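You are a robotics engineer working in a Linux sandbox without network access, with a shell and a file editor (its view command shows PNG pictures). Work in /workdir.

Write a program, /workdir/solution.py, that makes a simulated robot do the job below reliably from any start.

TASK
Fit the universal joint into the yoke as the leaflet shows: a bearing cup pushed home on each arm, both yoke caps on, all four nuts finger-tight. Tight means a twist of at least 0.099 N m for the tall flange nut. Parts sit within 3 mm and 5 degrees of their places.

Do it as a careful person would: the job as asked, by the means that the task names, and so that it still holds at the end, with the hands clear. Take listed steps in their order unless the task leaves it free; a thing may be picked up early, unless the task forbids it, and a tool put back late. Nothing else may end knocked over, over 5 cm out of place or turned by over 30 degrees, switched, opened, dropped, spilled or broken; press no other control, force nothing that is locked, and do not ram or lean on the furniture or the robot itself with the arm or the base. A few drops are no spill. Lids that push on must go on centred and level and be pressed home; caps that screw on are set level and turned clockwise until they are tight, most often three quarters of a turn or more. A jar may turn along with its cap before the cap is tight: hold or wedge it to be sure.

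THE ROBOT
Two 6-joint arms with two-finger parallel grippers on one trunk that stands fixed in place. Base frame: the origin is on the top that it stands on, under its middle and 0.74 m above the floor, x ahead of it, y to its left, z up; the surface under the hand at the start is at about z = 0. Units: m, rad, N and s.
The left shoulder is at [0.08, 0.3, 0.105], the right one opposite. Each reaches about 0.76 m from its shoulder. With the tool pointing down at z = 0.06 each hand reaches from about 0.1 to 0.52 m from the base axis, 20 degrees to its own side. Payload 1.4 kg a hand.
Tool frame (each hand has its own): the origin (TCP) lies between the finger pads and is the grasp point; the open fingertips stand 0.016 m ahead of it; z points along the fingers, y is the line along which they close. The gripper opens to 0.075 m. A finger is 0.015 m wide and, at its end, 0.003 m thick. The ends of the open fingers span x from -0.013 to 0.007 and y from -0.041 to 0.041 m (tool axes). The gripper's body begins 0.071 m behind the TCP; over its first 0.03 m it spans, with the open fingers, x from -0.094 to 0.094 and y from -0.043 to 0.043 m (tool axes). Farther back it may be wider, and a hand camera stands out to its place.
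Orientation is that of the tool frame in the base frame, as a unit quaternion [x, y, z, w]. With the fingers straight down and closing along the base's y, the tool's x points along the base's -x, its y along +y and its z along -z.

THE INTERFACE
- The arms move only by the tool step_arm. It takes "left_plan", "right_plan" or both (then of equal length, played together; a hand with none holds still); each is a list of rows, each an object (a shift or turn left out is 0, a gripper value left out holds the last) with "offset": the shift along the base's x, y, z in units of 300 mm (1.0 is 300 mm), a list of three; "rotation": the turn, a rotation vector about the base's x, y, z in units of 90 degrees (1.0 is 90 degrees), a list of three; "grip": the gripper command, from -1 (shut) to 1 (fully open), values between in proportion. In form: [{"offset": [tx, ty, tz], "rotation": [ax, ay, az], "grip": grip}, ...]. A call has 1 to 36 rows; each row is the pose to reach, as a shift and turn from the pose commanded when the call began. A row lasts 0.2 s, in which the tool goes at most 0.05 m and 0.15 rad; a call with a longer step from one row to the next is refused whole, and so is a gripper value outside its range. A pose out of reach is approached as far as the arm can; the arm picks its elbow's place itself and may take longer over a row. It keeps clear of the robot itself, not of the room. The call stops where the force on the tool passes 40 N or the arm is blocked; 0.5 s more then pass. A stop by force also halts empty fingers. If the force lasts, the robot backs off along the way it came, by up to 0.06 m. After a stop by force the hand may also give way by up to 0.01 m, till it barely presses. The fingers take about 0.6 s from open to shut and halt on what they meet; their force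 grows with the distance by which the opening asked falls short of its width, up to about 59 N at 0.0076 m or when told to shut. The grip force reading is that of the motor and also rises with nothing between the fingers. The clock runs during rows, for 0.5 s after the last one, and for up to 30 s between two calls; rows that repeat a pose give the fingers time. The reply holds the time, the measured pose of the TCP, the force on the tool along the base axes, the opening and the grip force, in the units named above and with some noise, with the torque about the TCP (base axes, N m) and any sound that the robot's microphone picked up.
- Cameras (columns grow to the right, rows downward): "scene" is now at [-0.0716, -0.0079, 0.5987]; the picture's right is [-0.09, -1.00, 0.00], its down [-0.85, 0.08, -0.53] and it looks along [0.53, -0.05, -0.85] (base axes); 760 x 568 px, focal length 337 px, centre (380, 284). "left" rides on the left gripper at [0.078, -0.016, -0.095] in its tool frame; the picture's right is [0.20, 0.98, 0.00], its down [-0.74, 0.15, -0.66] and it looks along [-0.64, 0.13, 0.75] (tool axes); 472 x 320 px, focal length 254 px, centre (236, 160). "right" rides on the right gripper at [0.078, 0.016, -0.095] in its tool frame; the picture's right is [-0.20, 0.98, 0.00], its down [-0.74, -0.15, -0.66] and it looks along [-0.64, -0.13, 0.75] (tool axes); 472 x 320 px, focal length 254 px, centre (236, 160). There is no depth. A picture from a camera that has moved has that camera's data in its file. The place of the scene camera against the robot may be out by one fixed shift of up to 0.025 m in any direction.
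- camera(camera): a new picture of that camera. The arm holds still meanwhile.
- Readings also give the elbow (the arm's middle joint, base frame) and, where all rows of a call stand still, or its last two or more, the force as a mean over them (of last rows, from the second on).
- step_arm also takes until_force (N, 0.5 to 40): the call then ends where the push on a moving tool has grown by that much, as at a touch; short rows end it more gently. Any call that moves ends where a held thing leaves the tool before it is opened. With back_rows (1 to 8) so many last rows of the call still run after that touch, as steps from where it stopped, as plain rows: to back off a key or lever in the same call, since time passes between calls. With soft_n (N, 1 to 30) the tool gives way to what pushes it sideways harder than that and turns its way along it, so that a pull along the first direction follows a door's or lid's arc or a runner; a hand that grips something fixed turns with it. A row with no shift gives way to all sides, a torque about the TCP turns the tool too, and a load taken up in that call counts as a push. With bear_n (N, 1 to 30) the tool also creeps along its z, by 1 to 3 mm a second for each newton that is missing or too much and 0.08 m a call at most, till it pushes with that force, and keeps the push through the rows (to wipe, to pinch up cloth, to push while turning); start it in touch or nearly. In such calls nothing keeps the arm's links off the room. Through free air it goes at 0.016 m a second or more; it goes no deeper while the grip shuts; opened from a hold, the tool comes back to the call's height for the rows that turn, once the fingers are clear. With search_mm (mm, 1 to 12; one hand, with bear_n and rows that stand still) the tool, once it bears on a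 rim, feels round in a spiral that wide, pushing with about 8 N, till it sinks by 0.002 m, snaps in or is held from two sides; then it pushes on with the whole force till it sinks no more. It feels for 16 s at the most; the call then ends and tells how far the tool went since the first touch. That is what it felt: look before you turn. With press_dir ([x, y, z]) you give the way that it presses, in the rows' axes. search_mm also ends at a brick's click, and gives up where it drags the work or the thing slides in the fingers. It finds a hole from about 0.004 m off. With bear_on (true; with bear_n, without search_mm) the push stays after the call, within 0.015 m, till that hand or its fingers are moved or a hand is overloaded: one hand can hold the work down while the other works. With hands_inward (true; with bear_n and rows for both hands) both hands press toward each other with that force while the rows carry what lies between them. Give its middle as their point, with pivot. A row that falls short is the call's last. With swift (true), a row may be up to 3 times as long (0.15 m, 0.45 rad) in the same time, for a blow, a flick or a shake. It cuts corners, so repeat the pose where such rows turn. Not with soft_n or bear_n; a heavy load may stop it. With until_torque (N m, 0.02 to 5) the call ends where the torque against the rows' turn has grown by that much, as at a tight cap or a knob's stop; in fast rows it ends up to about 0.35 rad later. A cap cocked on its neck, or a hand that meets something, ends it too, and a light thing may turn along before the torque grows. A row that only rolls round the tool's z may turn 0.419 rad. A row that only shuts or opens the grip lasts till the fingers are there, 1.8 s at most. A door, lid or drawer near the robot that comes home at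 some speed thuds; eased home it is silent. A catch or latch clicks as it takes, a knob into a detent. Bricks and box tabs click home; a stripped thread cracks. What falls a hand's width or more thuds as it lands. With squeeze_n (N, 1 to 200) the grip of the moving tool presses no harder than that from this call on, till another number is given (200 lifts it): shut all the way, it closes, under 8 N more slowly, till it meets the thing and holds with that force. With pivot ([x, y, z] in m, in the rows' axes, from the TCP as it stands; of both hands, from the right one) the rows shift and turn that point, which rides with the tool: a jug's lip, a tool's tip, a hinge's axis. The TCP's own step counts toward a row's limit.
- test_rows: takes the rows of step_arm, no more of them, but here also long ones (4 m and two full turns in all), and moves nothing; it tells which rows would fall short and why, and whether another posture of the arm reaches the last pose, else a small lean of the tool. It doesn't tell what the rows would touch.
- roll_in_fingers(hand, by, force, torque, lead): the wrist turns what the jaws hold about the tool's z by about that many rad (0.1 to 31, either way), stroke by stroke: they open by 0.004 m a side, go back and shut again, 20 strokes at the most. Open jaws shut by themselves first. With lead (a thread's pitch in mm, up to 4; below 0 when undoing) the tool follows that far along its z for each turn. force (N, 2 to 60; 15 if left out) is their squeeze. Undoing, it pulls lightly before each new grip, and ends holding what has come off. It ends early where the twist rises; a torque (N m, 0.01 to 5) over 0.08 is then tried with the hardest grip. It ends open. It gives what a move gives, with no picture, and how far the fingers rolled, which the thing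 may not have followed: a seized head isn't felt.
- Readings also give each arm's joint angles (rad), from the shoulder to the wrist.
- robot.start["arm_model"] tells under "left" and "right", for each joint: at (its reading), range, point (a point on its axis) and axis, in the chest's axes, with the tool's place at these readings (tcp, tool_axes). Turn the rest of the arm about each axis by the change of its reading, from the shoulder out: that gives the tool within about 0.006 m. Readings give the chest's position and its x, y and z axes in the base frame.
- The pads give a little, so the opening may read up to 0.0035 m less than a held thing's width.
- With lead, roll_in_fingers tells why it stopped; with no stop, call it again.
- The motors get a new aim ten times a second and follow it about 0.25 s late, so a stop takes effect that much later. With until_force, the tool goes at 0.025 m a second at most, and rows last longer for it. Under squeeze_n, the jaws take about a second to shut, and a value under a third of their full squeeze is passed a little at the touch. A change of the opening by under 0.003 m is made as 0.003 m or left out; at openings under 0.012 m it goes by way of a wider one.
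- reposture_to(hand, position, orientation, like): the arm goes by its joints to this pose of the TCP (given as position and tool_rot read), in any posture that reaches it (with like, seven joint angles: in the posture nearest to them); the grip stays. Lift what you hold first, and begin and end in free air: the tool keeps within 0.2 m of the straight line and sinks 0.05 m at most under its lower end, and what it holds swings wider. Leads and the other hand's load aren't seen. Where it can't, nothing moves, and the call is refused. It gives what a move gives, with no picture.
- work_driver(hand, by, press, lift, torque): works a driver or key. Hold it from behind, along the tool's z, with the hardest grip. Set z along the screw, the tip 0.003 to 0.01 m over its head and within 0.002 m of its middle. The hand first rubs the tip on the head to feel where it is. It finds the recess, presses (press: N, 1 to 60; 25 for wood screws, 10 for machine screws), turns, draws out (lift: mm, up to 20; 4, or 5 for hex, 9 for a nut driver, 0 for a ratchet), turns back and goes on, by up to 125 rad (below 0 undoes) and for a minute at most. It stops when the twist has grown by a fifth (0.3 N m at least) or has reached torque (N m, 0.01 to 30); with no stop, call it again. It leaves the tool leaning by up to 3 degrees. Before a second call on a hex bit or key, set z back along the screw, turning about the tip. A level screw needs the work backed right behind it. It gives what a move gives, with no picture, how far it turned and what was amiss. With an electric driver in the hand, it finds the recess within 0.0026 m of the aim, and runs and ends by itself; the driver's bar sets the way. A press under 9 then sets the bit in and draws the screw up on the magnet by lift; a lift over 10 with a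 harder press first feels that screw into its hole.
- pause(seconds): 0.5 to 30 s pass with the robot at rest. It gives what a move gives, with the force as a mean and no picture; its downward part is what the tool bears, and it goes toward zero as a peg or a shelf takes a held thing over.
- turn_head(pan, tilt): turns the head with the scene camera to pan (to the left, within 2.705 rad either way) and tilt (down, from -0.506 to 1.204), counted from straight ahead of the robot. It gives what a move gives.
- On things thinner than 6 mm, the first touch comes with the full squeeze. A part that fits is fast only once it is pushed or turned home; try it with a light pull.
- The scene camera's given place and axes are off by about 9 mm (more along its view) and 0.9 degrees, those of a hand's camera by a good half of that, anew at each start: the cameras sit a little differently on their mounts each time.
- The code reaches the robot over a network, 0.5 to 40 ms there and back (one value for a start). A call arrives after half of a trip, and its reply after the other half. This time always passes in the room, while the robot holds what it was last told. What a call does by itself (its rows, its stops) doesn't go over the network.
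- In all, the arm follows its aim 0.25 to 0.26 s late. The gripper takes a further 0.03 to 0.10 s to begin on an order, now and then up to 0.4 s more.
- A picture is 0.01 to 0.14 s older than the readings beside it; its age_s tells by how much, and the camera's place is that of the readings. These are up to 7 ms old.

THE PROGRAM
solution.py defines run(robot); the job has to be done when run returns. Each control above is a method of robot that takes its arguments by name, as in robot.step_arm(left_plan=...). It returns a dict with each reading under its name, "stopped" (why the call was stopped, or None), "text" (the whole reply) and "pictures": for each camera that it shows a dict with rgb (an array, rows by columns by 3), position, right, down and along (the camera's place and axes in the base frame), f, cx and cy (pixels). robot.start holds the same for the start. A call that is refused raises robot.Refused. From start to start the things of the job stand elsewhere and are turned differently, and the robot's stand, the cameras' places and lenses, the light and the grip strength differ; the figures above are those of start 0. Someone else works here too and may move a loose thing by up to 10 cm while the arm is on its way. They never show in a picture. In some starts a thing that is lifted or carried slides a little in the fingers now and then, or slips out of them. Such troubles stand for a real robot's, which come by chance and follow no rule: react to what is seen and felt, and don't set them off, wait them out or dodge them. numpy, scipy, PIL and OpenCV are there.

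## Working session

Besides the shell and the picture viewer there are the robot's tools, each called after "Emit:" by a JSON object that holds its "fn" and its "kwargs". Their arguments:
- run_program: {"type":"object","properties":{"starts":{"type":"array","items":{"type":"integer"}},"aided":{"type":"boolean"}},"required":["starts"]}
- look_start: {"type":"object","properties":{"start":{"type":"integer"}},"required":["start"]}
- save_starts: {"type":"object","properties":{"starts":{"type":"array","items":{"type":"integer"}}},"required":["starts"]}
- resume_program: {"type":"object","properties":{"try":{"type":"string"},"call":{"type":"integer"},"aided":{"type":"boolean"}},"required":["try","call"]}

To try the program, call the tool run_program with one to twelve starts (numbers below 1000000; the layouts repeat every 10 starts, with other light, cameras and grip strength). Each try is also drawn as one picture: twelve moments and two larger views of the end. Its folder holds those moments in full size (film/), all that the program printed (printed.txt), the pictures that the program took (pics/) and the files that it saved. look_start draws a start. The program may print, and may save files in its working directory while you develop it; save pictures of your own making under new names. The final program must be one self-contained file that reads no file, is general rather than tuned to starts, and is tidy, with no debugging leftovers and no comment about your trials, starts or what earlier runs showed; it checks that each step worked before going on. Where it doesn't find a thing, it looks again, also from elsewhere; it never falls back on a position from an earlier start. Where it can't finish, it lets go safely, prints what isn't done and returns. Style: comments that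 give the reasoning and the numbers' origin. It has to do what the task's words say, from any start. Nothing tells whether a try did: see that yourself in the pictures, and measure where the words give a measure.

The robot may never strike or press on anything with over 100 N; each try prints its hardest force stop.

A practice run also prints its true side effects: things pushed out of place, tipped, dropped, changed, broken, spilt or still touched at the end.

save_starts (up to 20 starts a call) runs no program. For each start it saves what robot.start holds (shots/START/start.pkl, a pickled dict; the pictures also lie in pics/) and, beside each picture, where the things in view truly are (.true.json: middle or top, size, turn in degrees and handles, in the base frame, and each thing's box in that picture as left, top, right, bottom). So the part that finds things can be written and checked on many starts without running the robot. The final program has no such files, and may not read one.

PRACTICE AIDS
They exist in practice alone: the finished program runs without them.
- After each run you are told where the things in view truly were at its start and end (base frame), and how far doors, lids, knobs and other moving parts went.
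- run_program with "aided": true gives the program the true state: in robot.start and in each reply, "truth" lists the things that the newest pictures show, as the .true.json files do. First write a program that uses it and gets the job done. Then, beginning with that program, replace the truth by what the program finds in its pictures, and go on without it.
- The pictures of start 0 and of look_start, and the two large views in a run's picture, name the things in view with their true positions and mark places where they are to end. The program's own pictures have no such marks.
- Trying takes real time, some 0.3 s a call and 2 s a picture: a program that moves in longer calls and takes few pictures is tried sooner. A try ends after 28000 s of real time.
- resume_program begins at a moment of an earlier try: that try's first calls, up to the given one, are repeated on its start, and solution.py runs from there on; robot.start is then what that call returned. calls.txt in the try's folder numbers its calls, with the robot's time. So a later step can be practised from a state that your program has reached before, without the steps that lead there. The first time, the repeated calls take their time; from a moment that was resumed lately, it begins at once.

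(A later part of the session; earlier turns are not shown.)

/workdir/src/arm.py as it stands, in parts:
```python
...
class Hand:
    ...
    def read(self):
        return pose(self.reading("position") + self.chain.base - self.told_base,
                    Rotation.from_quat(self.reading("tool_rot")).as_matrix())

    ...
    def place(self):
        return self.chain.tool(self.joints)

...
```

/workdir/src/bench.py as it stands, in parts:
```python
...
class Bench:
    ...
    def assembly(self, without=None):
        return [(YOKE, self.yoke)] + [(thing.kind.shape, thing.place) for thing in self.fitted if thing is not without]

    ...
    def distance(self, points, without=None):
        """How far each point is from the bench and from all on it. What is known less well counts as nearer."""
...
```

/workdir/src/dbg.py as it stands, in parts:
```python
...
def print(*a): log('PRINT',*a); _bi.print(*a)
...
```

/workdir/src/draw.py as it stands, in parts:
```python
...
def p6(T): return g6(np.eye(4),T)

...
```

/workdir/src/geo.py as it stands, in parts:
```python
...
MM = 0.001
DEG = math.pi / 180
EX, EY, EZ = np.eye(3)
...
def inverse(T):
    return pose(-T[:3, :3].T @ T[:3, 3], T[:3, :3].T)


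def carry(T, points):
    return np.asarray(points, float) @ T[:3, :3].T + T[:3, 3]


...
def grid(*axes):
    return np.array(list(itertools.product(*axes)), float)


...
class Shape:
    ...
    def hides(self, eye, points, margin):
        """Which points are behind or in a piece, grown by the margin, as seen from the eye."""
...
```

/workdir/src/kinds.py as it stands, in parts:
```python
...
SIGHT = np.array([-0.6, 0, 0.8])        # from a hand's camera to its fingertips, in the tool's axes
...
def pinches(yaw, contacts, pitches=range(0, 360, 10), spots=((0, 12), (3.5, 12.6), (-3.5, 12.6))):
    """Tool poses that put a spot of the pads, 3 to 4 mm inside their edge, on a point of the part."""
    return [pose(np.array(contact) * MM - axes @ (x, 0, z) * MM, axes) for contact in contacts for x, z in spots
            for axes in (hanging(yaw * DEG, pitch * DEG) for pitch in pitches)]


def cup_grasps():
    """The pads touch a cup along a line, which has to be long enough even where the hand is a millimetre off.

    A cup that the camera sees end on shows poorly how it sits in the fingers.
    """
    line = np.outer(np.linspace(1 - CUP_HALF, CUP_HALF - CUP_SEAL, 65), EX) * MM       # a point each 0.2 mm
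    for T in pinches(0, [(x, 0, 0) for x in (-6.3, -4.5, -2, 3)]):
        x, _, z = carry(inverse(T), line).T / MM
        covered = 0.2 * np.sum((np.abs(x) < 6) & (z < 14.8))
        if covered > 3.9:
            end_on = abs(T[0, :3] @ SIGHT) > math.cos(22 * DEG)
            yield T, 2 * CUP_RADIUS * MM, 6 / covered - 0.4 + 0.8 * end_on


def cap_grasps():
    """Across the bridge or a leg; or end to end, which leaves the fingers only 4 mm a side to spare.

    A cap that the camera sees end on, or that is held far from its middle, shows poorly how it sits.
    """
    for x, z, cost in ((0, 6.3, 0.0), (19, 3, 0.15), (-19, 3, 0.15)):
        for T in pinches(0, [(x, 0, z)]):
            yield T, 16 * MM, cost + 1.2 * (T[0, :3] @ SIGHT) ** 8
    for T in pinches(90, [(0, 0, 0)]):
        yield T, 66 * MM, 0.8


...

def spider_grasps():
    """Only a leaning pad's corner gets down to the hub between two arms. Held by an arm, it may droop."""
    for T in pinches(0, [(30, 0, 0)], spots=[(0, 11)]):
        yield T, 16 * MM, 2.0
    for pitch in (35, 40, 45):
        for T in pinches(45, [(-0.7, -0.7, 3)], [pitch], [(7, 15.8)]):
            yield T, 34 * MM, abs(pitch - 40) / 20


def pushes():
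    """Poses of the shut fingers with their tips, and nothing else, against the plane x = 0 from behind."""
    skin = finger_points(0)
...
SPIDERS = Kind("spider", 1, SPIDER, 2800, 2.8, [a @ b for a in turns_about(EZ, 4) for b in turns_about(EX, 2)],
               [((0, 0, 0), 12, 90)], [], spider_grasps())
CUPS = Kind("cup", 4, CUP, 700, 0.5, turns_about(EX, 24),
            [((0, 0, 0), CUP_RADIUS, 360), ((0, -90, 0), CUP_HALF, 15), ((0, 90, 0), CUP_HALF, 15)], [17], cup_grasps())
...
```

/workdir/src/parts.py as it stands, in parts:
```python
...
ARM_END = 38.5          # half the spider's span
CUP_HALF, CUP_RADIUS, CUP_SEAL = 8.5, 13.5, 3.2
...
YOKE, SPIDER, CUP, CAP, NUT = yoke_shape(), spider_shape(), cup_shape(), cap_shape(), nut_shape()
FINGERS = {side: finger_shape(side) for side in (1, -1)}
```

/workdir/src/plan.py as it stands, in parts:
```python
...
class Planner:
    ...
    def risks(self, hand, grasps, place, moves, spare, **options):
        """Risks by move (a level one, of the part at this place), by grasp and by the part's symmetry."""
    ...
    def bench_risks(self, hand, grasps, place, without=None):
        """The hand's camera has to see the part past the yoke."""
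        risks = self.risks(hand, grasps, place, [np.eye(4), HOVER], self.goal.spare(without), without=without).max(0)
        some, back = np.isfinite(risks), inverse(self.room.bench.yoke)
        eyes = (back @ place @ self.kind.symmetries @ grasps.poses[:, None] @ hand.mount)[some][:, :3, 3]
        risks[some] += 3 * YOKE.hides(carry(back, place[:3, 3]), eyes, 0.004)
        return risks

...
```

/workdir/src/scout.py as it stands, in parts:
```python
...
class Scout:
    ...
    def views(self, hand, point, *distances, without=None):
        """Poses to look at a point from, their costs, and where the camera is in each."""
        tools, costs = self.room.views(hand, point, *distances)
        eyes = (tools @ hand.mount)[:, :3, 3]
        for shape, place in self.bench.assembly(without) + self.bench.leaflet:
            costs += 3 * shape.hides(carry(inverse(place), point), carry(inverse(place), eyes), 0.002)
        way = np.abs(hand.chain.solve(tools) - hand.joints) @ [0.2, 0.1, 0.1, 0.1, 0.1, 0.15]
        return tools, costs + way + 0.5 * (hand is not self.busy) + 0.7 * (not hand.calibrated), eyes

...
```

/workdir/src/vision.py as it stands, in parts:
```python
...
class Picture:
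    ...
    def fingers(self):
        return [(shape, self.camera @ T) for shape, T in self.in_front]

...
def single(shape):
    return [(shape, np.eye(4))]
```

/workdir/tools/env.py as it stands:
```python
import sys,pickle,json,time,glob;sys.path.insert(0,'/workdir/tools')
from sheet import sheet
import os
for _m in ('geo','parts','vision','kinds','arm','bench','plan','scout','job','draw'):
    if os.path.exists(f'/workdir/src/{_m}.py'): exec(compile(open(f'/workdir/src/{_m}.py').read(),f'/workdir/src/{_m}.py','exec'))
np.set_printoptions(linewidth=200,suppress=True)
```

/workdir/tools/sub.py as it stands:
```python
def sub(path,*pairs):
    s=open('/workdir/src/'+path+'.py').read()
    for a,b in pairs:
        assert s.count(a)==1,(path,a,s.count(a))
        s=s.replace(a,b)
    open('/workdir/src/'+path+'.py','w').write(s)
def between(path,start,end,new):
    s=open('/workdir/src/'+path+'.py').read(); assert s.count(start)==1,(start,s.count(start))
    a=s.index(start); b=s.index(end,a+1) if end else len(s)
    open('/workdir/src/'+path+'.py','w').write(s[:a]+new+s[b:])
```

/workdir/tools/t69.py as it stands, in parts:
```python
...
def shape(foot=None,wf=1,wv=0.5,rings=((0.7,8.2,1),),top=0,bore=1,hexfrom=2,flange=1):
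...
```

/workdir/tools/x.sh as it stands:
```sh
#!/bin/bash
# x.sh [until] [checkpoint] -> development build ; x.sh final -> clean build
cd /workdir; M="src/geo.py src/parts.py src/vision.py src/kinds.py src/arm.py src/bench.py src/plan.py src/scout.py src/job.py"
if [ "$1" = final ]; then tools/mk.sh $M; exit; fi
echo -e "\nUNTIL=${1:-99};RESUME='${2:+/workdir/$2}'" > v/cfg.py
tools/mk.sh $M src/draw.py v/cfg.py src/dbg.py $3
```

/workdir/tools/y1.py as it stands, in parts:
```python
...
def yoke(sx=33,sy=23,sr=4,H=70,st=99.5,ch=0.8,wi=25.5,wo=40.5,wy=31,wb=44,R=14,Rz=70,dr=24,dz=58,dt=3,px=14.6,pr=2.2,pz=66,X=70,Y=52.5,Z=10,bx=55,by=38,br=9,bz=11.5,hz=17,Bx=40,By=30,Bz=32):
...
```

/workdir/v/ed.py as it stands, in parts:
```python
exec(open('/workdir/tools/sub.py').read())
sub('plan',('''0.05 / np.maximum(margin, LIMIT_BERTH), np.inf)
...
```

```bash
cd /workdir && python3 - <<'EOF'
exec(open('/workdir/tools/sub.py').read())
between('kinds',"def cup_grasps():","def cap_grasps","""def on_pads(tool, first, last):
    \"\"\"How many mm of a part's x axis, between two marks, lie well inside the pads.\"\"\"
    x, _, z = carry(inverse(tool), np.outer(np.arange(first, last + 0.1, 0.2), EX) * MM).T / MM
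    return 0.2 * np.sum((np.abs(x) < 6) & (z < 14.8))


def cup_grasps():
    \"\"\"The pads touch a cup along a line, which has to be long enough even where the hand is a millimetre off.

    A cup that the camera sees end on shows poorly how it sits in the fingers.
    \"\"\"
    for T in pinches(0, [(x, 0, 0) for x in (-6.3, -4.5, -2, 3)]):
        covered = on_pads(T, 1 - CUP_HALF, CUP_HALF - CUP_SEAL)
        if covered > 3.9:
            end_on = abs(T[0, :3] @ SIGHT) > math.cos(22 * DEG)
            yield T, 2 * CUP_RADIUS * MM, 6 / covered - 0.4 + 0.8 * end_on


""")
between('kinds',"def spider_grasps():","    for pitch in (35","""def spider_grasps():
    \"\"\"Only a leaning pad's corner gets down to the hub between two arms.

    Held by an arm, it may droop. There the fingers have to stay off the shoulder, which is thicker up to 24 mm out.
    \"\"\"
    shoulder = grid((18, 22, 25.5), [0], (-4, 0, 4)) * MM
    for T in pinches(0, [(x, 0, 0) for x in (32.5, 34.5, 36.5)], spots=[(0, 11)]):
        covered = on_pads(T, 24, ARM_END - 1.6)
        if covered > 7 and FINGERS[1].distance(carry(inverse(T), shoulder) + 0.0015 * EY).min() > 0:
            yield T, 16 * MM, 20 / covered
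""")
sub('plan',("""        \"\"\"The hand's camera has to see the part past the yoke.\"\"\"
""","""        \"\"\"The hand's camera has to see the part past the yoke and what is in it.\"\"\"
"""),("""        some, back = np.isfinite(risks), inverse(self.room.bench.yoke)
        eyes = (back @ place @ self.kind.symmetries @ grasps.poses[:, None] @ hand.mount)[some][:, :3, 3]
        risks[some] += 3 * YOKE.hides(carry(back, place[:3, 3]), eyes, 0.004)
""","""        some = np.isfinite(risks)
        eyes = (place @ self.kind.symmetries @ grasps.poses[:, None] @ hand.mount)[some][:, :3, 3]
        risks[some] += 3 * any_hides(self.room.bench.assembly(), place[:3, 3], eyes, 0.004)
"""))
sub('scout',("""        for shape, place in self.bench.assembly(without) + self.bench.leaflet:
            costs += 3 * shape.hides(carry(inverse(place), point), carry(inverse(place), eyes), 0.002)
""","""        costs += 3 * any_hides(self.bench.assembly(without) + self.bench.leaflet, point, eyes, 0.002)
"""))
EOF
grep -n "def single" -B3 -A3 src/vision.py
```

```text
235-        return sorted(results, key=lambda result: -result[0])
236-
237-
238:def single(shape):
239-    return [(shape, np.eye(4))]
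```

```bash
cd /workdir && python3 - <<'EOF'
exec(open('/workdir/tools/sub.py').read())
sub('vision',("""def single(shape):
    return [(shape, np.eye(4))]
""","""def single(shape):
    return [(shape, np.eye(4))]


def in_the_way(solids, point, eyes, margin):
    \"\"\"For each eye: how many of the (shape, pose), grown by the margin, hide the point from it.\"\"\"
    return sum(shape.hides(carry(inverse(place), point), carry(inverse(place), eyes), margin) for shape, place in solids)
"""))
sub('plan',("any_hides","in_the_way")); sub('scout',("any_hides","in_the_way"))
EOF
cat > tools/t76.py <<'EOF'
exec(open('/workdir/tools/lib.py').read())
for T,w,c in zip(SPIDERS.grasps.poses,SPIDERS.grasps.widths,SPIDERS.grasps.costs):
    print(p6(T),'pitch',round(math.degrees(math.atan2(T[0,2],-T[2,2]))),round(c,2))
print(len(CUPS.grasps.poses))
EOF
python3 tools/t76.py; cat tools/t14.py | head -40
```

```text
[32.5 0.0 11.0 0.0 180.0 0.0] pitch 0 1.92
[30.6 0.0 10.8 0.0 170.0 0.0] pitch 10 1.92
[39.6 0.0 -8.4 0.0 -40.0 0.0] pitch -140 1.92
[40.9 0.0 -7.1 0.0 -50.0 0.0] pitch -130 2.13
[42.0 0.0 -5.5 0.0 -60.0 0.0] pitch -120 2.27
[42.8 0.0 -3.8 0.0 -70.0 0.0] pitch -110 2.38
[43.3 0.0 -1.9 0.0 -80.0 0.0] pitch -100 2.44
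[43.5 0.0 -0.0 0.0 -90.0 0.0] pitch -90 2.44
[43.3 0.0 1.9 -0.0 -100.0 -0.0] pitch -80 2.44
[42.8 0.0 3.8 -0.0 -110.0 -0.0] pitch -70 2.38
[42.0 0.0 5.5 -0.0 -120.0 -0.0] pitch -60 2.27
[40.9 0.0 7.1 -0.0 -130.0 -0.0] pitch -50 2.13
[39.6 0.0 8.4 -0.0 -140.0 -0.0] pitch -40 1.92
[38.0 0.0 9.5 -0.0 -150.0 -0.0] pitch -30 1.75
[36.3 0.0 10.3 -0.0 -160.0 -0.0] pitch -20 1.85
[34.4 0.0 10.8 -0.0 -170.0 -0.0] pitch -10 1.92
[34.5 0.0 11.0 0.0 180.0 0.0] pitch 0 2.38
[32.6 0.0 10.8 0.0 170.0 0.0] pitch 10 2.38
[30.7 0.0 10.3 0.0 160.0 0.0] pitch 20 2.27
[38.3 0.0 -10.3 0.0 -20.0 0.0] pitch -160 2.27
[40.0 0.0 -9.5 0.0 -30.0 0.0] pitch -150 2.13
[41.6 0.0 -8.4 0.0 -40.0 0.0] pitch -140 2.38
[42.9 0.0 -7.1 0.0 -50.0 0.0] pitch -130 2.7
[42.9 0.0 7.1 -0.0 -130.0 -0.0] pitch -50 2.7
[41.6 0.0 8.4 -0.0 -140.0 -0.0] pitch -40 2.38
[40.0 0.0 9.5 -0.0 -150.0 -0.0] pitch -30 2.13
[38.3 0.0 10.3 -0.0 -160.0 -0.0] pitch -20 2.27
[36.4 0.0 10.8 -0.0 -170.0 -0.0] pitch -10 2.38
[31.0 0.0 9.5 0.0 150.0 0.0] pitch 30 2.7
[42.0 0.0 -9.5 0.0 -30.0 0.0] pitch -150 2.7
[42.0 0.0 9.5 -0.0 -150.0 -0.0] pitch -30 2.7
[-3.1 -3.1 20.0 -56.1 135.5 17.7] pitch 26 0.25
[-4.1 -4.1 19.6 -54.3 131.0 19.7] pitch 31 0.0
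[-5.1 -5.1 19.1 -52.4 126.5 21.7] pitch 35 0.25
412
# offline planner test with true places
exec(open('/workdir/tools/env.py').read())
class R:
    Refused=KeyError
    def step_arm(s,**k): return dict(stopped=None,text='')
def true_thing(x,sh):
    k={k.name:k for k in KINDS}.get(x['name'].split()[-1])
    if k is None or 'leaflet' in x['name']: return None
    c=np.array(x['centre'])+np.r_[sh,0]
    T=lying_at(c,x['yaw']*DEG)
    if k is CUPS: T=T@spin(math.pi/2*EZ)
    if k is NUTS and x['tilt']>45: T=T@spin(-math.pi/2*EX)
    return Thing(k,T)
def setup(n):
  st=pickle.load(open(f'shots/{n}/start.pkl','rb')); r=R(); r.start=st; f=Fitter(r)
  f.head_picture=lambda pan: Picture(st['pictures']['scene'])
  f.survey(); b=f.bench; f.goals=list(plan_of_work(b.yoke))
  tr=json.load(open(glob.glob(f'shots/{n}/pics/*scene*.true.json')[0]))['things']
  sh=b.yoke[:2,3]-pickle.load(open('v/lay.pkl','rb'))[n%10][:2,3]
  b.labels[(b.labels==UNSEEN)&b.top]=GREEN
  for x in tr:
    t=true_thing(x,sh)
    if t: b.enter(t)
  b.labels[b.labels>=DARK]=GREEN;b.refresh()
  for h in f.hands: h.calibrated=True; h.chain.base=h.told_base+np.r_[sh,0]
  return f
def desc(T): 
    z=T[:3,2]; return f'{fmt(T[:3,3]*1e3,0)} lean {math.acos(-0.999999*z[2])/DEG:.0f}'
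if __name__=='__main__':
 for n in eval(sys.argv[1]):
  f=setup(n); b=f.bench; print('== start',n)
  for g in f.goals:
    known=[t for t in b.loose if t.kind is g.kind]
    if not known: print(g.name,'none'); g.thing=Thing(g.kind,g.seat); b.fitted.append(g.thing); continue
    thing=min(known,key=lambda t:size(t.place[:3,3]-b.yoke[:3,3]))
    t=time.time(); f.goal=g; P=Planner(f.room,g,f.seat); txt=f'{g.name[4:]:28s} {fmt(thing.place[:3,3]*1e3,0)} direct '+fmt([P.direct[h].min() for h in f.hands])
    for k in range(5):
        c=P.pick(thing)
        if not np.isfinite(c.cost): txt+=' NO PICK'; b.loose.remove(thing); break
        txt+=f' | {c.hand.side[0]} {c.cost:.1f} w{c.width*1e3:.0f} lean{math.acos(-0.999999*(thing.place@c.grasp)[2,2])/DEG:.0f}'
```

```bash
cd /workdir && sed 's/  for g in f.goals:/  for g in f.goals[:1]:/' tools/t14.py > tools/t14s.py && python3 tools/t14s.py 'range(10)' 2>&1 | cut -c1-220; tools/x.sh
```

```text
== start 0
spider                       [280 15 12] direct [0.3 0.3] | r 0.4 w34 lean40 seat 0.3 short 0 lean40 0.2s
== start 1
spider                       [202 48 12] direct [0.3 0.3] | l 0.5 w34 lean40 seat 0.3 short 0 lean40 0.2s
== start 2
spider                       [159 13 12] direct [0.3 0.3] | l 0.5 w34 lean40 seat 0.3 short 0 lean40 0.2s
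== start 3
spider                       [177 -341 12] direct [0.3 0.3] | r 2.5 w16 lean0 seat 0.3 short 0 lean0 0.1s
== start 4
spider                       [177 185 12] direct [0.3 0.3] | r 0.5 w34 lean40 seat 0.3 short 0 lean40 0.2s
== start 5
spider                       [328 187 12] direct [0.3 0.3] | l 0.6 w34 lean40 seat 0.3 short 0 lean40 0.2s
== start 6
spider                       [360 -14 12] direct [0.4 0.3] | l 0.5 w34 lean40 seat 0.3 short 0 lean40 0.2s
== start 7
spider                       [189 252 12] direct [0.3 0.3] | l 2.5 w16 lean30 seat 0.3 short 0 lean30 0.2s
== start 8
spider                       [414 -37 12] direct [0.3 0.3] | l 0.5 w34 lean40 seat 0.3 short 0 lean40 0.2s
== start 9
spider                       [337 -49 12] direct [0.3 0.3] | l 0.5 w34 lean40 seat 0.3 short 0 lean40 0.2s
```

Emit:
{"fn": "run_program", "kwargs": {"starts": [30,31,33,34,35,39,47,42,43,48], "aided": true}}

```text
start 30: the program ran to its end; ended at 816 s after 368 calls; force stops 0; side effects: none; picture: runs/044_start30/film.png
truly, at the start (base frame, m): new joint spider middle [0.285, 0.007, 0.012], turned 167.0 degrees; bearing cup middle [0.314, -0.264, 0.022], turned -36.0 degrees; bearing cup middle [0.36, -0.296, 0.022], turned -36.0 degrees; bearing cup middle [0.405, -0.329, 0.022], turned -36.0 degrees; bearing cup middle [0.45, -0.362, 0.022], turned -36.0 degrees; yoke cap middle [0.217, 0.09, 0.01], turned -96.0 degrees; yoke cap middle [0.175, 0.16, 0.01], turned 166.0 degrees; tall flange nut middle [0.385, -0.044, 0.007], turned 90.0 degrees; tall flange nut middle [0.409, -0.232, 0.007], turned 94.0 degrees; tall flange nut middle [0.159, -0.143, 0.007], turned 134.0 degrees; tall flange nut middle [0.328, -0.377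, 0.015], turned 149.0 degrees; joint parts board middle [0.364, -0.339, 0.008], turned -36.0 degrees; scrap tray middle [0.555, -0.449, 0.015], turned -45.0 degrees; universal joint leaflet middle [0.463, 0.071, 0.133], turned -46.0 degrees; new float middle [0.619, -0.569, 0.01], turned -45.0 degrees
truly, at the end (base frame, m): new joint spider middle [0.226, -0.12, 0.066], turned 135.0 degrees; bearing cup middle [0.202, -0.096, 0.066], turned -135.0 degrees; bearing cup middle [0.25, -0.144, 0.066], turned 45.0 degrees; bearing cup middle [0.249, -0.097, 0.066], turned 135.0 degrees; bearing cup middle [0.453, -0.364, 0.022], turned -36.0 degrees; yoke cap middle [0.217, 0.09, 0.01], turned -96.0 degrees; yoke cap middle [0.175, 0.16, 0.01], turned 166.0 degrees; tall flange nut middle [0.385, -0.044, 0.007], turned 90.0 degrees; tall flange nut middle [0.409, -0.232, 0.007], turned 94.0 degrees; tall flange nut middle [0.126, -0.185, 0.007], turned 136.0 degrees; tall flange nut middle [0.329, -0.378, 0.015], turned 149.0 degrees; joint parts board middle [0.366, -0.34, 0.008], turned -36.0 degrees; scrap tray middle [0.555, -0.449, 0.015], turned -45.0 degrees; new float middle [0.619, -0.569, 0.01], turned -45.0 degrees; brown float middle [0.682, -0.506, 0.01], turned -45.0 degrees; universal joint leaflet middle [0.463, 0.071, 0.133], turned -46.0 degrees
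Working on the cup of the first saddle: the fingers did not close on the cup as they should.
Stopped: no cup is to be found.
Not done: the cup of the second free arm, the first cap, the second cap, the first nut, the second nut, the third nut, the fourth nut.

start 31: the program ran to its end; ended at 2031 s after 1165 calls; force stops 0; side effects: none; picture: runs/044_start31/film.png
truly, at the start (base frame, m): new joint spider middle [0.214, 0.04, 0.012], turned 157.0 degrees; bearing cup middle [0.359, -0.176, 0.022], turned -50.0 degrees; bearing cup middle [0.395, -0.219, 0.022], turned -50.0 degrees; bearing cup middle [0.431, -0.262, 0.022], turned -50.0 degrees; bearing cup middle [0.467, -0.305, 0.022], turned -50.0 degrees; yoke cap middle [0.116, 0.001, 0.01], turned -12.0 degrees; yoke cap middle [0.106, -0.17, 0.01], turned -39.0 degrees; tall flange nut middle [0.183, -0.212, 0.007], turned 79.0 degrees; tall flange nut middle [0.305, -0.409, 0.007], turned -99.0 degrees; tall flange nut middle [0.592, -0.27, 0.007], turned -17.0 degrees; tall flange nut middle [0.275, -0.183, 0.007], turned 37.0 degrees; joint parts board middle [0.388, -0.261, 0.008], turned -50.0 degrees; scrap tray middle [0.555, -0.449, 0.015], turned -45.0 degrees; universal joint leaflet middle [0.493, 0.064, 0.133], turned -58.0 degrees; brown float middle [0.682, -0.506, 0.01], turned -45.0 degrees
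truly, at the end (base frame, m): new joint spider middle [0.225, -0.119, 0.066], turned 135.0 degrees; bearing cup middle [0.248, -0.142, 0.066], turned 45.0 degrees; bearing cup middle [0.202, -0.142, 0.066], turned -45.0 degrees; bearing cup middle [0.202, -0.096, 0.066], turned -135.0 degrees; bearing cup middle [0.248, -0.096, 0.066], turned 135.0 degrees; yoke cap middle [0.203, -0.097, 0.076], turned 45.0 degrees; yoke cap middle [0.25, -0.144, 0.076], turned -135.0 degrees; tall flange nut middle [0.233, -0.16, 0.092], turned 87.0 degrees; tall flange nut middle [0.266, -0.127, 0.092], turned -91.0 degrees; tall flange nut middle [0.187, -0.113, 0.092], turned 13.0 degrees; tall flange nut middle [0.219, -0.081, 0.092], turned -159.0 degrees; joint parts board middle [0.389, -0.262, 0.008], turned -50.0 degrees; scrap tray middle [0.555, -0.449, 0.015], turned -45.0 degrees; new float middle [0.619, -0.569, 0.01], turned -45.0 degrees; brown float middle [0.682, -0.506, 0.01], turned -45.0 degrees; universal joint leaflet middle [0.493, 0.064, 0.133], turned -58.0 degrees
Working on the cup of the first saddle: the cup of the first saddle does not go in.
Working on the first nut: the nut is no longer where it was.
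Working on the fourth nut: the hand met something.
The joint is fitted and the nuts are tight.

start 33: the program ran to its end; ended at 1694 s after 955 calls; force stops 0; side effects: none; picture: runs/044_start33/film.png
truly, at the start (base frame, m): new joint spider middle [0.191, -0.35, 0.012], turned 131.0 degrees; bearing cup middle [0.369, -0.311, 0.022], turned -46.0 degrees; bearing cup middle [0.408, -0.351, 0.022], turned -46.0 degrees; bearing cup middle [0.447, -0.391, 0.022], turned -46.0 degrees; bearing cup middle [0.486, -0.431, 0.022], turned -46.0 degrees; yoke cap middle [0.312, -0.079, 0.01], turned -154.0 degrees; yoke cap middle [0.034, 0.156, 0.01], turned -102.0 degrees; tall flange nut middle [0.308, -0.444, 0.007], turned -7.0 degrees; tall flange nut middle [0.216, -0.048, 0.007], turned -128.0 degrees; tall flange nut middle [0.397, -0.172, 0.007], turned 83.0 degrees; tall flange nut middle [0.546, -0.309, 0.007], turned -164.0 degrees; joint parts board middle [0.405, -0.394, 0.008], turned -46.0 degrees; scrap tray middle [0.555, -0.52, 0.015], turned -45.0 degrees; universal joint leaflet middle [0.484, 0.036, 0.133], turned -39.0 degrees; new float middle [0.619, -0.64, 0.01], turned -45.0 degrees
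truly, at the end (base frame, m): new joint spider middle [0.227, -0.191, 0.066], turned -135.0 degrees; bearing cup middle [0.204, -0.214, 0.066], turned -45.0 degrees; bearing cup middle [0.25, -0.214, 0.066], turned 45.0 degrees; bearing cup middle [0.204, -0.168, 0.066], turned -135.0 degrees; bearing cup middle [0.25, -0.168, 0.066], turned 135.0 degrees; yoke cap middle [0.25, -0.214, 0.076], turned -134.0 degrees; yoke cap middle [0.203, -0.167, 0.076], turned 45.0 degrees; tall flange nut middle [0.233, -0.231, 0.092], turned 15.0 degrees; tall flange nut middle [0.266, -0.198, 0.092], turned -165.0 degrees; tall flange nut middle [0.187, -0.184, 0.092], turned 88.0 degrees; tall flange nut middle [0.219, -0.151, 0.092], turned 177.0 degrees; joint parts board middle [0.404, -0.393, 0.008], turned -46.0 degrees; scrap tray middle [0.555, -0.52, 0.015], turned -45.0 degrees; universal joint leaflet middle [0.484, 0.036, 0.133], turned -39.0 degrees; new float middle [0.619, -0.64, 0.01], turned -45.0 degrees; brown float middle [0.682, -0.576, 0.01], turned -45.0 degrees
The joint is fitted and the nuts are tight.

start 34: the program ran to its end; ended at 2228 s after 1276 calls; force stops 0; side effects: none; picture: runs/044_start34/film.png
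truly, at the start (base frame, m): new joint spider middle [0.175, 0.176, 0.012], turned -137.0 degrees; bearing cup middle [0.263, -0.201, 0.022], turned -90.0 degrees; bearing cup middle [0.263, -0.257, 0.022], turned -90.0 degrees; bearing cup middle [0.263, -0.313, 0.022], turned -90.0 degrees; bearing cup middle [0.262, -0.369, 0.022], turned -90.0 degrees; yoke cap middle [0.222, 0.08, 0.01], turned 173.0 degrees; yoke cap middle [0.413, 0.262, 0.01], turned -24.0 degrees; tall flange nut middle [0.142, -0.447, 0.007], turned -141.0 degrees; tall flange nut middle [0.365, -0.203, 0.007], turned 70.0 degrees; tall flange nut middle [0.389, -0.002, 0.007], turned 126.0 degrees; tall flange nut middle [0.161, -0.052, 0.007], turned 172.0 degrees; joint parts board middle [0.231, -0.285, 0.008], turned -90.0 degrees; universal joint leaflet middle [0.535, -0.06, 0.133], turned -90.0 degrees; scrap tray middle [0.275, -0.51, 0.015], turned -90.0 degrees; brown float middle [0.325, -0.64, 0.01], turned -90.0 degrees; new float middle [0.235, -0.64, 0.01], turned -90.0 degrees
truly, at the end (base frame, m): new joint spider middle [0.275, -0.046, 0.066], turned -180.0 degrees; bearing cup middle [0.308, -0.046, 0.066], turned 90.0 degrees; bearing cup middle [0.275, -0.078, 0.066], turned 0.0 degrees; bearing cup middle [0.275, -0.013, 0.066], turned -180.0 degrees; bearing cup middle [0.243, -0.046, 0.066], turned -90.0 degrees; yoke cap middle [0.276, -0.078, 0.076], turned 180.0 degrees; yoke cap middle [0.275, -0.011, 0.076], turned 0.0 degrees; tall flange nut middle [0.298, -0.012, 0.092], turned -84.0 degrees; tall flange nut middle [0.252, -0.012, 0.092], turned 43.0 degrees; tall flange nut middle [0.252, -0.078, 0.092], turned 20.0 degrees; tall flange nut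 middle [0.298, -0.078, 0.092], turned 102.0 degrees; joint parts board middle [0.231, -0.283, 0.008], turned -90.0 degrees; scrap tray middle [0.275, -0.51, 0.015], turned -90.0 degrees; brown float middle [0.325, -0.64, 0.01], turned -90.0 degrees; universal joint leaflet middle [0.535, -0.06, 0.133], turned -90.0 degrees; new float middle [0.235, -0.64, 0.01], turned -90.0 degrees
Working on the cup of the first saddle: the fingers did not close on the cup as they should.
Working on the cup of the first saddle: the cup of the first saddle does not go in.
Working on the cup of the first saddle: the cup of the first saddle does not go in.
The joint is fitted and the nuts are tight.

start 35: the program ran to its end; ended at 1745 s after 1006 calls; force stops 0; side effects: none; picture: runs/044_start35/film.png
truly, at the start (base frame, m): new joint spider middle [0.314, 0.206, 0.012], turned -77.0 degrees; bearing cup middle [0.296, -0.2, 0.022], turned -83.0 degrees; bearing cup middle [0.302, -0.255, 0.022], turned -83.0 degrees; bearing cup middle [0.309, -0.311, 0.022], turned -83.0 degrees; bearing cup middle [0.315, -0.367, 0.022], turned -83.0 degrees; yoke cap middle [0.165, 0.318, 0.01], turned 175.0 degrees; yoke cap middle [0.436, -0.045, 0.01], turned -133.0 degrees; tall flange nut middle [0.262, -0.219, 0.015], turned -145.0 degrees; tall flange nut middle [0.16, -0.241, 0.007], turned 174.0 degrees; tall flange nut middle [0.175, -0.097, 0.007], turned 58.0 degrees; tall flange nut middle [0.372, -0.138, 0.007], turned 176.0 degrees; joint parts board middle [0.274, -0.287, 0.008], turned -83.0 degrees; scrap tray middle [0.275, -0.51, 0.015], turned -90.0 degrees; universal joint leaflet middle [0.614, 0.04, 0.133], turned -94.0 degrees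; brown float middle [0.325, -0.64, 0.01], turned -90.0 degrees; new float middle [0.235, -0.64, 0.01], turned -90.0 degrees
truly, at the end (base frame, m): new joint spider middle [0.276, -0.044, 0.066], turned -180.0 degrees; bearing cup middle [0.243, -0.045, 0.066], turned -90.0 degrees; bearing cup middle [0.275, -0.012, 0.066], turned -180.0 degrees; bearing cup middle [0.308, -0.044, 0.066], turned 90.0 degrees; bearing cup middle [0.275, -0.078, 0.066], turned 0.0 degrees; yoke cap middle [0.275, -0.012, 0.076], turned 0.0 degrees; yoke cap middle [0.276, -0.078, 0.076], turned 180.0 degrees; tall flange nut middle [0.298, -0.012, 0.092], turned 140.0 degrees; tall flange nut middle [0.252, -0.078, 0.092], turned -19.0 degrees; tall flange nut middle [0.298, -0.078, 0.092], turned -17.0 degrees; tall flange nut middle [0.252, -0.012, 0.092], turned 126.0 degrees; joint parts board middle [0.274, -0.287, 0.008], turned -83.0 degrees; scrap tray middle [0.275, -0.51, 0.015], turned -90.0 degrees; brown float middle [0.325, -0.64, 0.01], turned -90.0 degrees; new float middle [0.235, -0.64, 0.01], turned -90.0 degrees; universal joint leaflet middle [0.614, 0.04, 0.133], turned -94.0 degrees
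The joint is fitted and the nuts are tight.

start 39: the program ran to its end; ended at 2119 s after 1208 calls; force stops 0; side effects: none; picture: runs/044_start39/film.png
truly, at the start (base frame, m): new joint spider middle [0.357, -0.038, 0.012], turned 80.0 degrees; bearing cup middle [0.305, -0.289, 0.022], turned -86.0 degrees; bearing cup middle [0.309, -0.345, 0.022], turned -86.0 degrees; bearing cup middle [0.314, -0.401, 0.022], turned -86.0 degrees; bearing cup middle [0.318, -0.457, 0.022], turned -86.0 degrees; yoke cap middle [0.409, 0.051, 0.01], turned 40.0 degrees; yoke cap middle [0.182, 0.176, 0.01], turned 135.0 degrees; tall flange nut middle [0.199, -0.201, 0.007], turned -51.0 degrees; tall flange nut middle [0.132, -0.164, 0.007], turned 67.0 degrees; tall flange nut middle [0.352, -0.221, 0.007], turned -88.0 degrees; joint parts board middle [0.28, -0.376, 0.008], turned -86.0 degrees; universal joint leaflet middle [0.589, -0.161, 0.133], turned -83.0 degrees; scrap tray middle [0.275, -0.61, 0.015], turned -90.0 degrees
truly, at the end (base frame, m): new joint spider middle [0.275, -0.146, 0.066], turned 0.0 degrees; bearing cup middle [0.275, -0.113, 0.066], turned -180.0 degrees; bearing cup middle [0.243, -0.146, 0.066], turned -90.0 degrees; bearing cup middle [0.275, -0.179, 0.066], turned 0.0 degrees; bearing cup middle [0.308, -0.146, 0.066], turned 90.0 degrees; yoke cap middle [0.275, -0.177, 0.076], turned 0.0 degrees; yoke cap middle [0.275, -0.112, 0.076], turned -1.0 degrees; tall flange nut middle [0.298, -0.178, 0.092], turned -137.0 degrees; tall flange nut middle [0.298, -0.112, 0.092], turned -93.0 degrees; tall flange nut middle [0.252, -0.178, 0.092], turned 87.0 degrees; tall flange nut middle [0.252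, -0.112, 0.092], turned -91.0 degrees; joint parts board middle [0.28, -0.376, 0.008], turned -86.0 degrees; scrap tray middle [0.275, -0.61, 0.015], turned -90.0 degrees; brown float middle [0.325, -0.74, 0.01], turned -90.0 degrees; new float middle [0.235, -0.74, 0.01], turned -90.0 degrees; universal joint leaflet middle [0.589, -0.161, 0.133], turned -83.0 degrees
Working on the spider: the spider is no longer where it was.
Working on the cup of the second saddle: the cup of the second saddle does not go in.
Working on the first cap: there is no way to take the cap.
Working on the first cap: there is no way to take the cap.
The joint is fitted and the nuts are tight.

start 47: the program ran to its end; ended at 2060 s after 1183 calls; force stops 0; side effects: none; picture: runs/044_start47/film.png
truly, at the start (base frame, m): new joint spider middle [0.194, 0.236, 0.012], turned -70.0 degrees; bearing cup middle [0.224, -0.232, 0.022], turned -95.0 degrees; bearing cup middle [0.219, -0.288, 0.022], turned -95.0 degrees; bearing cup middle [0.215, -0.344, 0.022], turned -95.0 degrees; yoke cap middle [0.34, 0.368, 0.01], turned 77.0 degrees; yoke cap middle [0.427, 0.235, 0.01], turned -127.0 degrees; tall flange nut middle [0.303, -0.163, 0.007], turned -79.0 degrees; tall flange nut middle [0.096, 0.001, 0.007], turned -111.0 degrees; tall flange nut middle [0.281, -0.237, 0.007], turned 125.0 degrees; tall flange nut middle [0.158, -0.233, 0.015], turned 87.0 degrees; universal joint leaflet middle [0.58, -0.128, 0.133], turned -99.0 degrees; joint parts board middle [0.185, -0.314, 0.008], turned -95.0 degrees; scrap tray middle [0.275, -0.51, 0.015], turned -90.0 degrees; brown float middle [0.325, -0.64, 0.01], turned -90.0 degrees; new float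 middle [0.235, -0.64, 0.01], turned -90.0 degrees
truly, at the end (base frame, m): new joint spider middle [0.276, -0.046, 0.066], turned 180.0 degrees; bearing cup middle [0.243, -0.045, 0.066], turned -90.0 degrees; bearing cup middle [0.275, -0.078, 0.066], turned 0.0 degrees; bearing cup middle [0.308, -0.046, 0.066], turned 90.0 degrees; bearing cup middle [0.275, -0.013, 0.066], turned -180.0 degrees; yoke cap middle [0.275, -0.012, 0.076], turned 0.0 degrees; yoke cap middle [0.275, -0.078, 0.076], turned 179.0 degrees; tall flange nut middle [0.298, -0.078, 0.092], turned -134.0 degrees; tall flange nut middle [0.252, -0.012, 0.092], turned 131.0 degrees; tall flange nut middle [0.252, -0.078, 0.092], turned 101.0 degrees; tall flange nut middle [0.298, -0.012, 0.092], turned -138.0 degrees; scrap tray middle [0.275, -0.51, 0.015], turned -90.0 degrees; universal joint leaflet middle [0.58, -0.128, 0.133], turned -99.0 degrees; joint parts board middle [0.185, -0.313, 0.008], turned -95.0 degrees; new float middle [0.235, -0.64, 0.01], turned -90.0 degrees
Working on the cup of the first saddle: the cup of the first saddle does not go in.
Working on the cup of the first saddle: the cup of the first saddle does not go in.
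The joint is fitted and the nuts are tight.

start 42: the program ran to its end; ended at 1973 s after 1088 calls; force stops 0; side effects: none; picture: runs/044_start42/film.png
truly, at the start (base frame, m): new joint spider middle [0.154, 0.006, 0.012], turned -22.0 degrees; bearing cup middle [0.225, -0.27, 0.022], turned -94.0 degrees; bearing cup middle [0.221, -0.326, 0.022], turned -94.0 degrees; bearing cup middle [0.217, -0.382, 0.022], turned -94.0 degrees; yoke cap middle [0.359, 0.048, 0.01], turned 4.0 degrees; yoke cap middle [0.148, 0.163, 0.01], turned -8.0 degrees; tall flange nut middle [0.28, -0.38, 0.007], turned 33.0 degrees; tall flange nut middle [0.363, -0.105, 0.007], turned -75.0 degrees; tall flange nut middle [0.259, -0.197, 0.007], turned -156.0 degrees; joint parts board middle [0.187, -0.352, 0.008], turned -94.0 degrees; universal joint leaflet middle [0.571, -0.068, 0.133], turned -98.0 degrees; scrap tray middle [0.275, -0.56, 0.015], turned -90.0 degrees; brown float middle [0.325, -0.69, 0.01], turned -90.0 degrees; new float middle [0.235, -0.69, 0.01], turned -90.0 degrees
truly, at the end (base frame, m): new joint spider middle [0.276, -0.095, 0.066], turned 0.0 degrees; bearing cup middle [0.275, -0.128, 0.066], turned 0.0 degrees; bearing cup middle [0.243, -0.095, 0.066], turned -90.0 degrees; bearing cup middle [0.308, -0.095, 0.066], turned 90.0 degrees; bearing cup middle [0.275, -0.062, 0.066], turned -180.0 degrees; yoke cap middle [0.276, -0.128, 0.076], turned 0.0 degrees; yoke cap middle [0.275, -0.062, 0.076], turned 179.0 degrees; tall flange nut middle [0.298, -0.062, 0.092], turned 89.0 degrees; tall flange nut middle [0.298, -0.128, 0.092], turned 43.0 degrees; tall flange nut middle [0.252, -0.128,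 0.092], turned -137.0 degrees; tall flange nut middle [0.252, -0.062, 0.092], turned -152.0 degrees; scrap tray middle [0.275, -0.56, 0.015], turned -90.0 degrees; joint parts board middle [0.187, -0.352, 0.008], turned -94.0 degrees; brown float middle [0.325, -0.69, 0.01], turned -90.0 degrees; new float middle [0.235, -0.69, 0.01], turned -90.0 degrees; universal joint leaflet middle [0.571, -0.068, 0.133], turned -98.0 degrees
Working on the cup of the first saddle: there is no way to take the cup.
Working on the first nut: there is no way to take the nut.
Working on the first nut: the hand met something.
Working on the first nut: the nut is no longer where it was.
The joint is fitted and the nuts are tight.

start 43: the program ran to its end; ended at 1866 s after 1004 calls; force stops 0; side effects: none; picture: runs/044_start43/film.png
truly, at the start (base frame, m): new joint spider middle [0.191, -0.35, 0.012], turned 131.0 degrees; bearing cup middle [0.369, -0.311, 0.022], turned -46.0 degrees; bearing cup middle [0.408, -0.351, 0.022], turned -46.0 degrees; bearing cup middle [0.447, -0.391, 0.022], turned -46.0 degrees; bearing cup middle [0.486, -0.431, 0.022], turned -46.0 degrees; yoke cap middle [0.312, -0.079, 0.01], turned -154.0 degrees; yoke cap middle [0.034, 0.156, 0.01], turned -102.0 degrees; tall flange nut middle [0.308, -0.444, 0.007], turned -7.0 degrees; tall flange nut middle [0.216, -0.048, 0.007], turned -128.0 degrees; tall flange nut middle [0.397, -0.172, 0.007], turned 83.0 degrees; tall flange nut middle [0.546, -0.309, 0.007], turned -164.0 degrees; joint parts board middle [0.405, -0.394, 0.008], turned -46.0 degrees; scrap tray middle [0.555, -0.52, 0.015], turned -45.0 degrees; universal joint leaflet middle [0.484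, 0.036, 0.133], turned -39.0 degrees; brown float middle [0.682, -0.576, 0.01], turned -45.0 degrees; new float middle [0.619, -0.64, 0.01], turned -45.0 degrees
truly, at the end (base frame, m): new joint spider middle [0.227, -0.191, 0.066], turned -135.0 degrees; bearing cup middle [0.204, -0.168, 0.066], turned -135.0 degrees; bearing cup middle [0.25, -0.168, 0.066], turned 135.0 degrees; bearing cup middle [0.204, -0.214, 0.066], turned -45.0 degrees; yoke cap middle [0.25, -0.214, 0.076], turned -136.0 degrees; yoke cap middle [0.203, -0.167, 0.076], turned -135.0 degrees; tall flange nut middle [0.219, -0.151, 0.092], turned 27.0 degrees; tall flange nut middle [0.266, -0.198, 0.092], turned 147.0 degrees; tall flange nut middle [0.187, -0.184, 0.092], turned 71.0 degrees; tall flange nut middle [0.233, -0.231, 0.092], turned -152.0 degrees; joint parts board middle [0.404, -0.393, 0.008], turned -46.0 degrees; scrap tray middle [0.555, -0.52, 0.015], turned -45.0 degrees; new float middle [0.619, -0.64, 0.01], turned -45.0 degrees; brown float middle [0.682, -0.576, 0.01], turned -45.0 degrees; universal joint leaflet middle [0.484, 0.036, 0.133], turned -39.0 degrees
Working on the spider: the spider is no longer where it was.
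Working on the cup of the second saddle: the fingers did not close on the cup as they should.
The joint is fitted and the nuts are tight.

start 48: the program ran to its end; ended at 1722 s after 987 calls; force stops 0; side effects: none; picture: runs/044_start48/film.png
truly, at the start (base frame, m): new joint spider middle [0.407, -0.025, 0.012], turned 99.0 degrees; bearing cup middle [0.316, -0.234, 0.022], turned -90.0 degrees; bearing cup middle [0.315, -0.29, 0.022], turned -90.0 degrees; bearing cup middle [0.315, -0.346, 0.022], turned -90.0 degrees; bearing cup middle [0.314, -0.402, 0.022], turned -90.0 degrees; yoke cap middle [0.418, 0.123, 0.01], turned -116.0 degrees; yoke cap middle [0.398, 0.244, 0.01], turned 141.0 degrees; tall flange nut middle [0.129, -0.229, 0.007], turned 18.0 degrees; tall flange nut middle [0.114, -0.043, 0.007], turned 134.0 degrees; tall flange nut middle [0.411, -0.178, 0.007], turned 34.0 degrees; tall flange nut middle [0.183, -0.073, 0.007], turned -54.0 degrees; joint parts board middle [0.283, -0.319, 0.008], turned -90.0 degrees; scrap tray middle [0.275, -0.51, 0.015], turned -90.0 degrees; universal joint leaflet middle [0.618, -0.109, 0.133], turned -97.0 degrees; brown float middle [0.325, -0.64, 0.01], turned -90.0 degrees; new float middle [0.235, -0.64, 0.01], turned -90.0 degrees
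truly, at the end (base frame, m): new joint spider middle [0.275, -0.046, 0.066], turned 90.0 degrees; bearing cup middle [0.243, -0.046, 0.066], turned -90.0 degrees; bearing cup middle [0.275, -0.078, 0.066], turned 0.0 degrees; bearing cup middle [0.275, -0.013, 0.066], turned 180.0 degrees; bearing cup middle [0.308, -0.046, 0.066], turned 90.0 degrees; yoke cap middle [0.275, -0.078, 0.076], turned -180.0 degrees; yoke cap middle [0.275, -0.012, 0.076], turned 180.0 degrees; tall flange nut middle [0.252, -0.078, 0.092], turned 161.0 degrees; tall flange nut middle [0.252, -0.012, 0.092], turned 102.0 degrees; tall flange nut middle [0.298, -0.012, 0.092], turned -71.0 degrees; tall flange nut middle [0.298, -0.078, 0.092], turned -137.0 degrees; joint parts board middle [0.283, -0.317, 0.008], turned -90.0 degrees; scrap tray middle [0.275, -0.51, 0.015], turned -90.0 degrees; brown float middle [0.325, -0.64, 0.01], turned -90.0 degrees; universal joint leaflet middle [0.618, -0.109, 0.133], turned -97.0 degrees; new float middle [0.235, -0.64, 0.01], turned -90.0 degrees
Working on the cup of the first saddle: the right hand gets no clear sight of the yoke.
The joint is fitted and the nuts are tight.
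```

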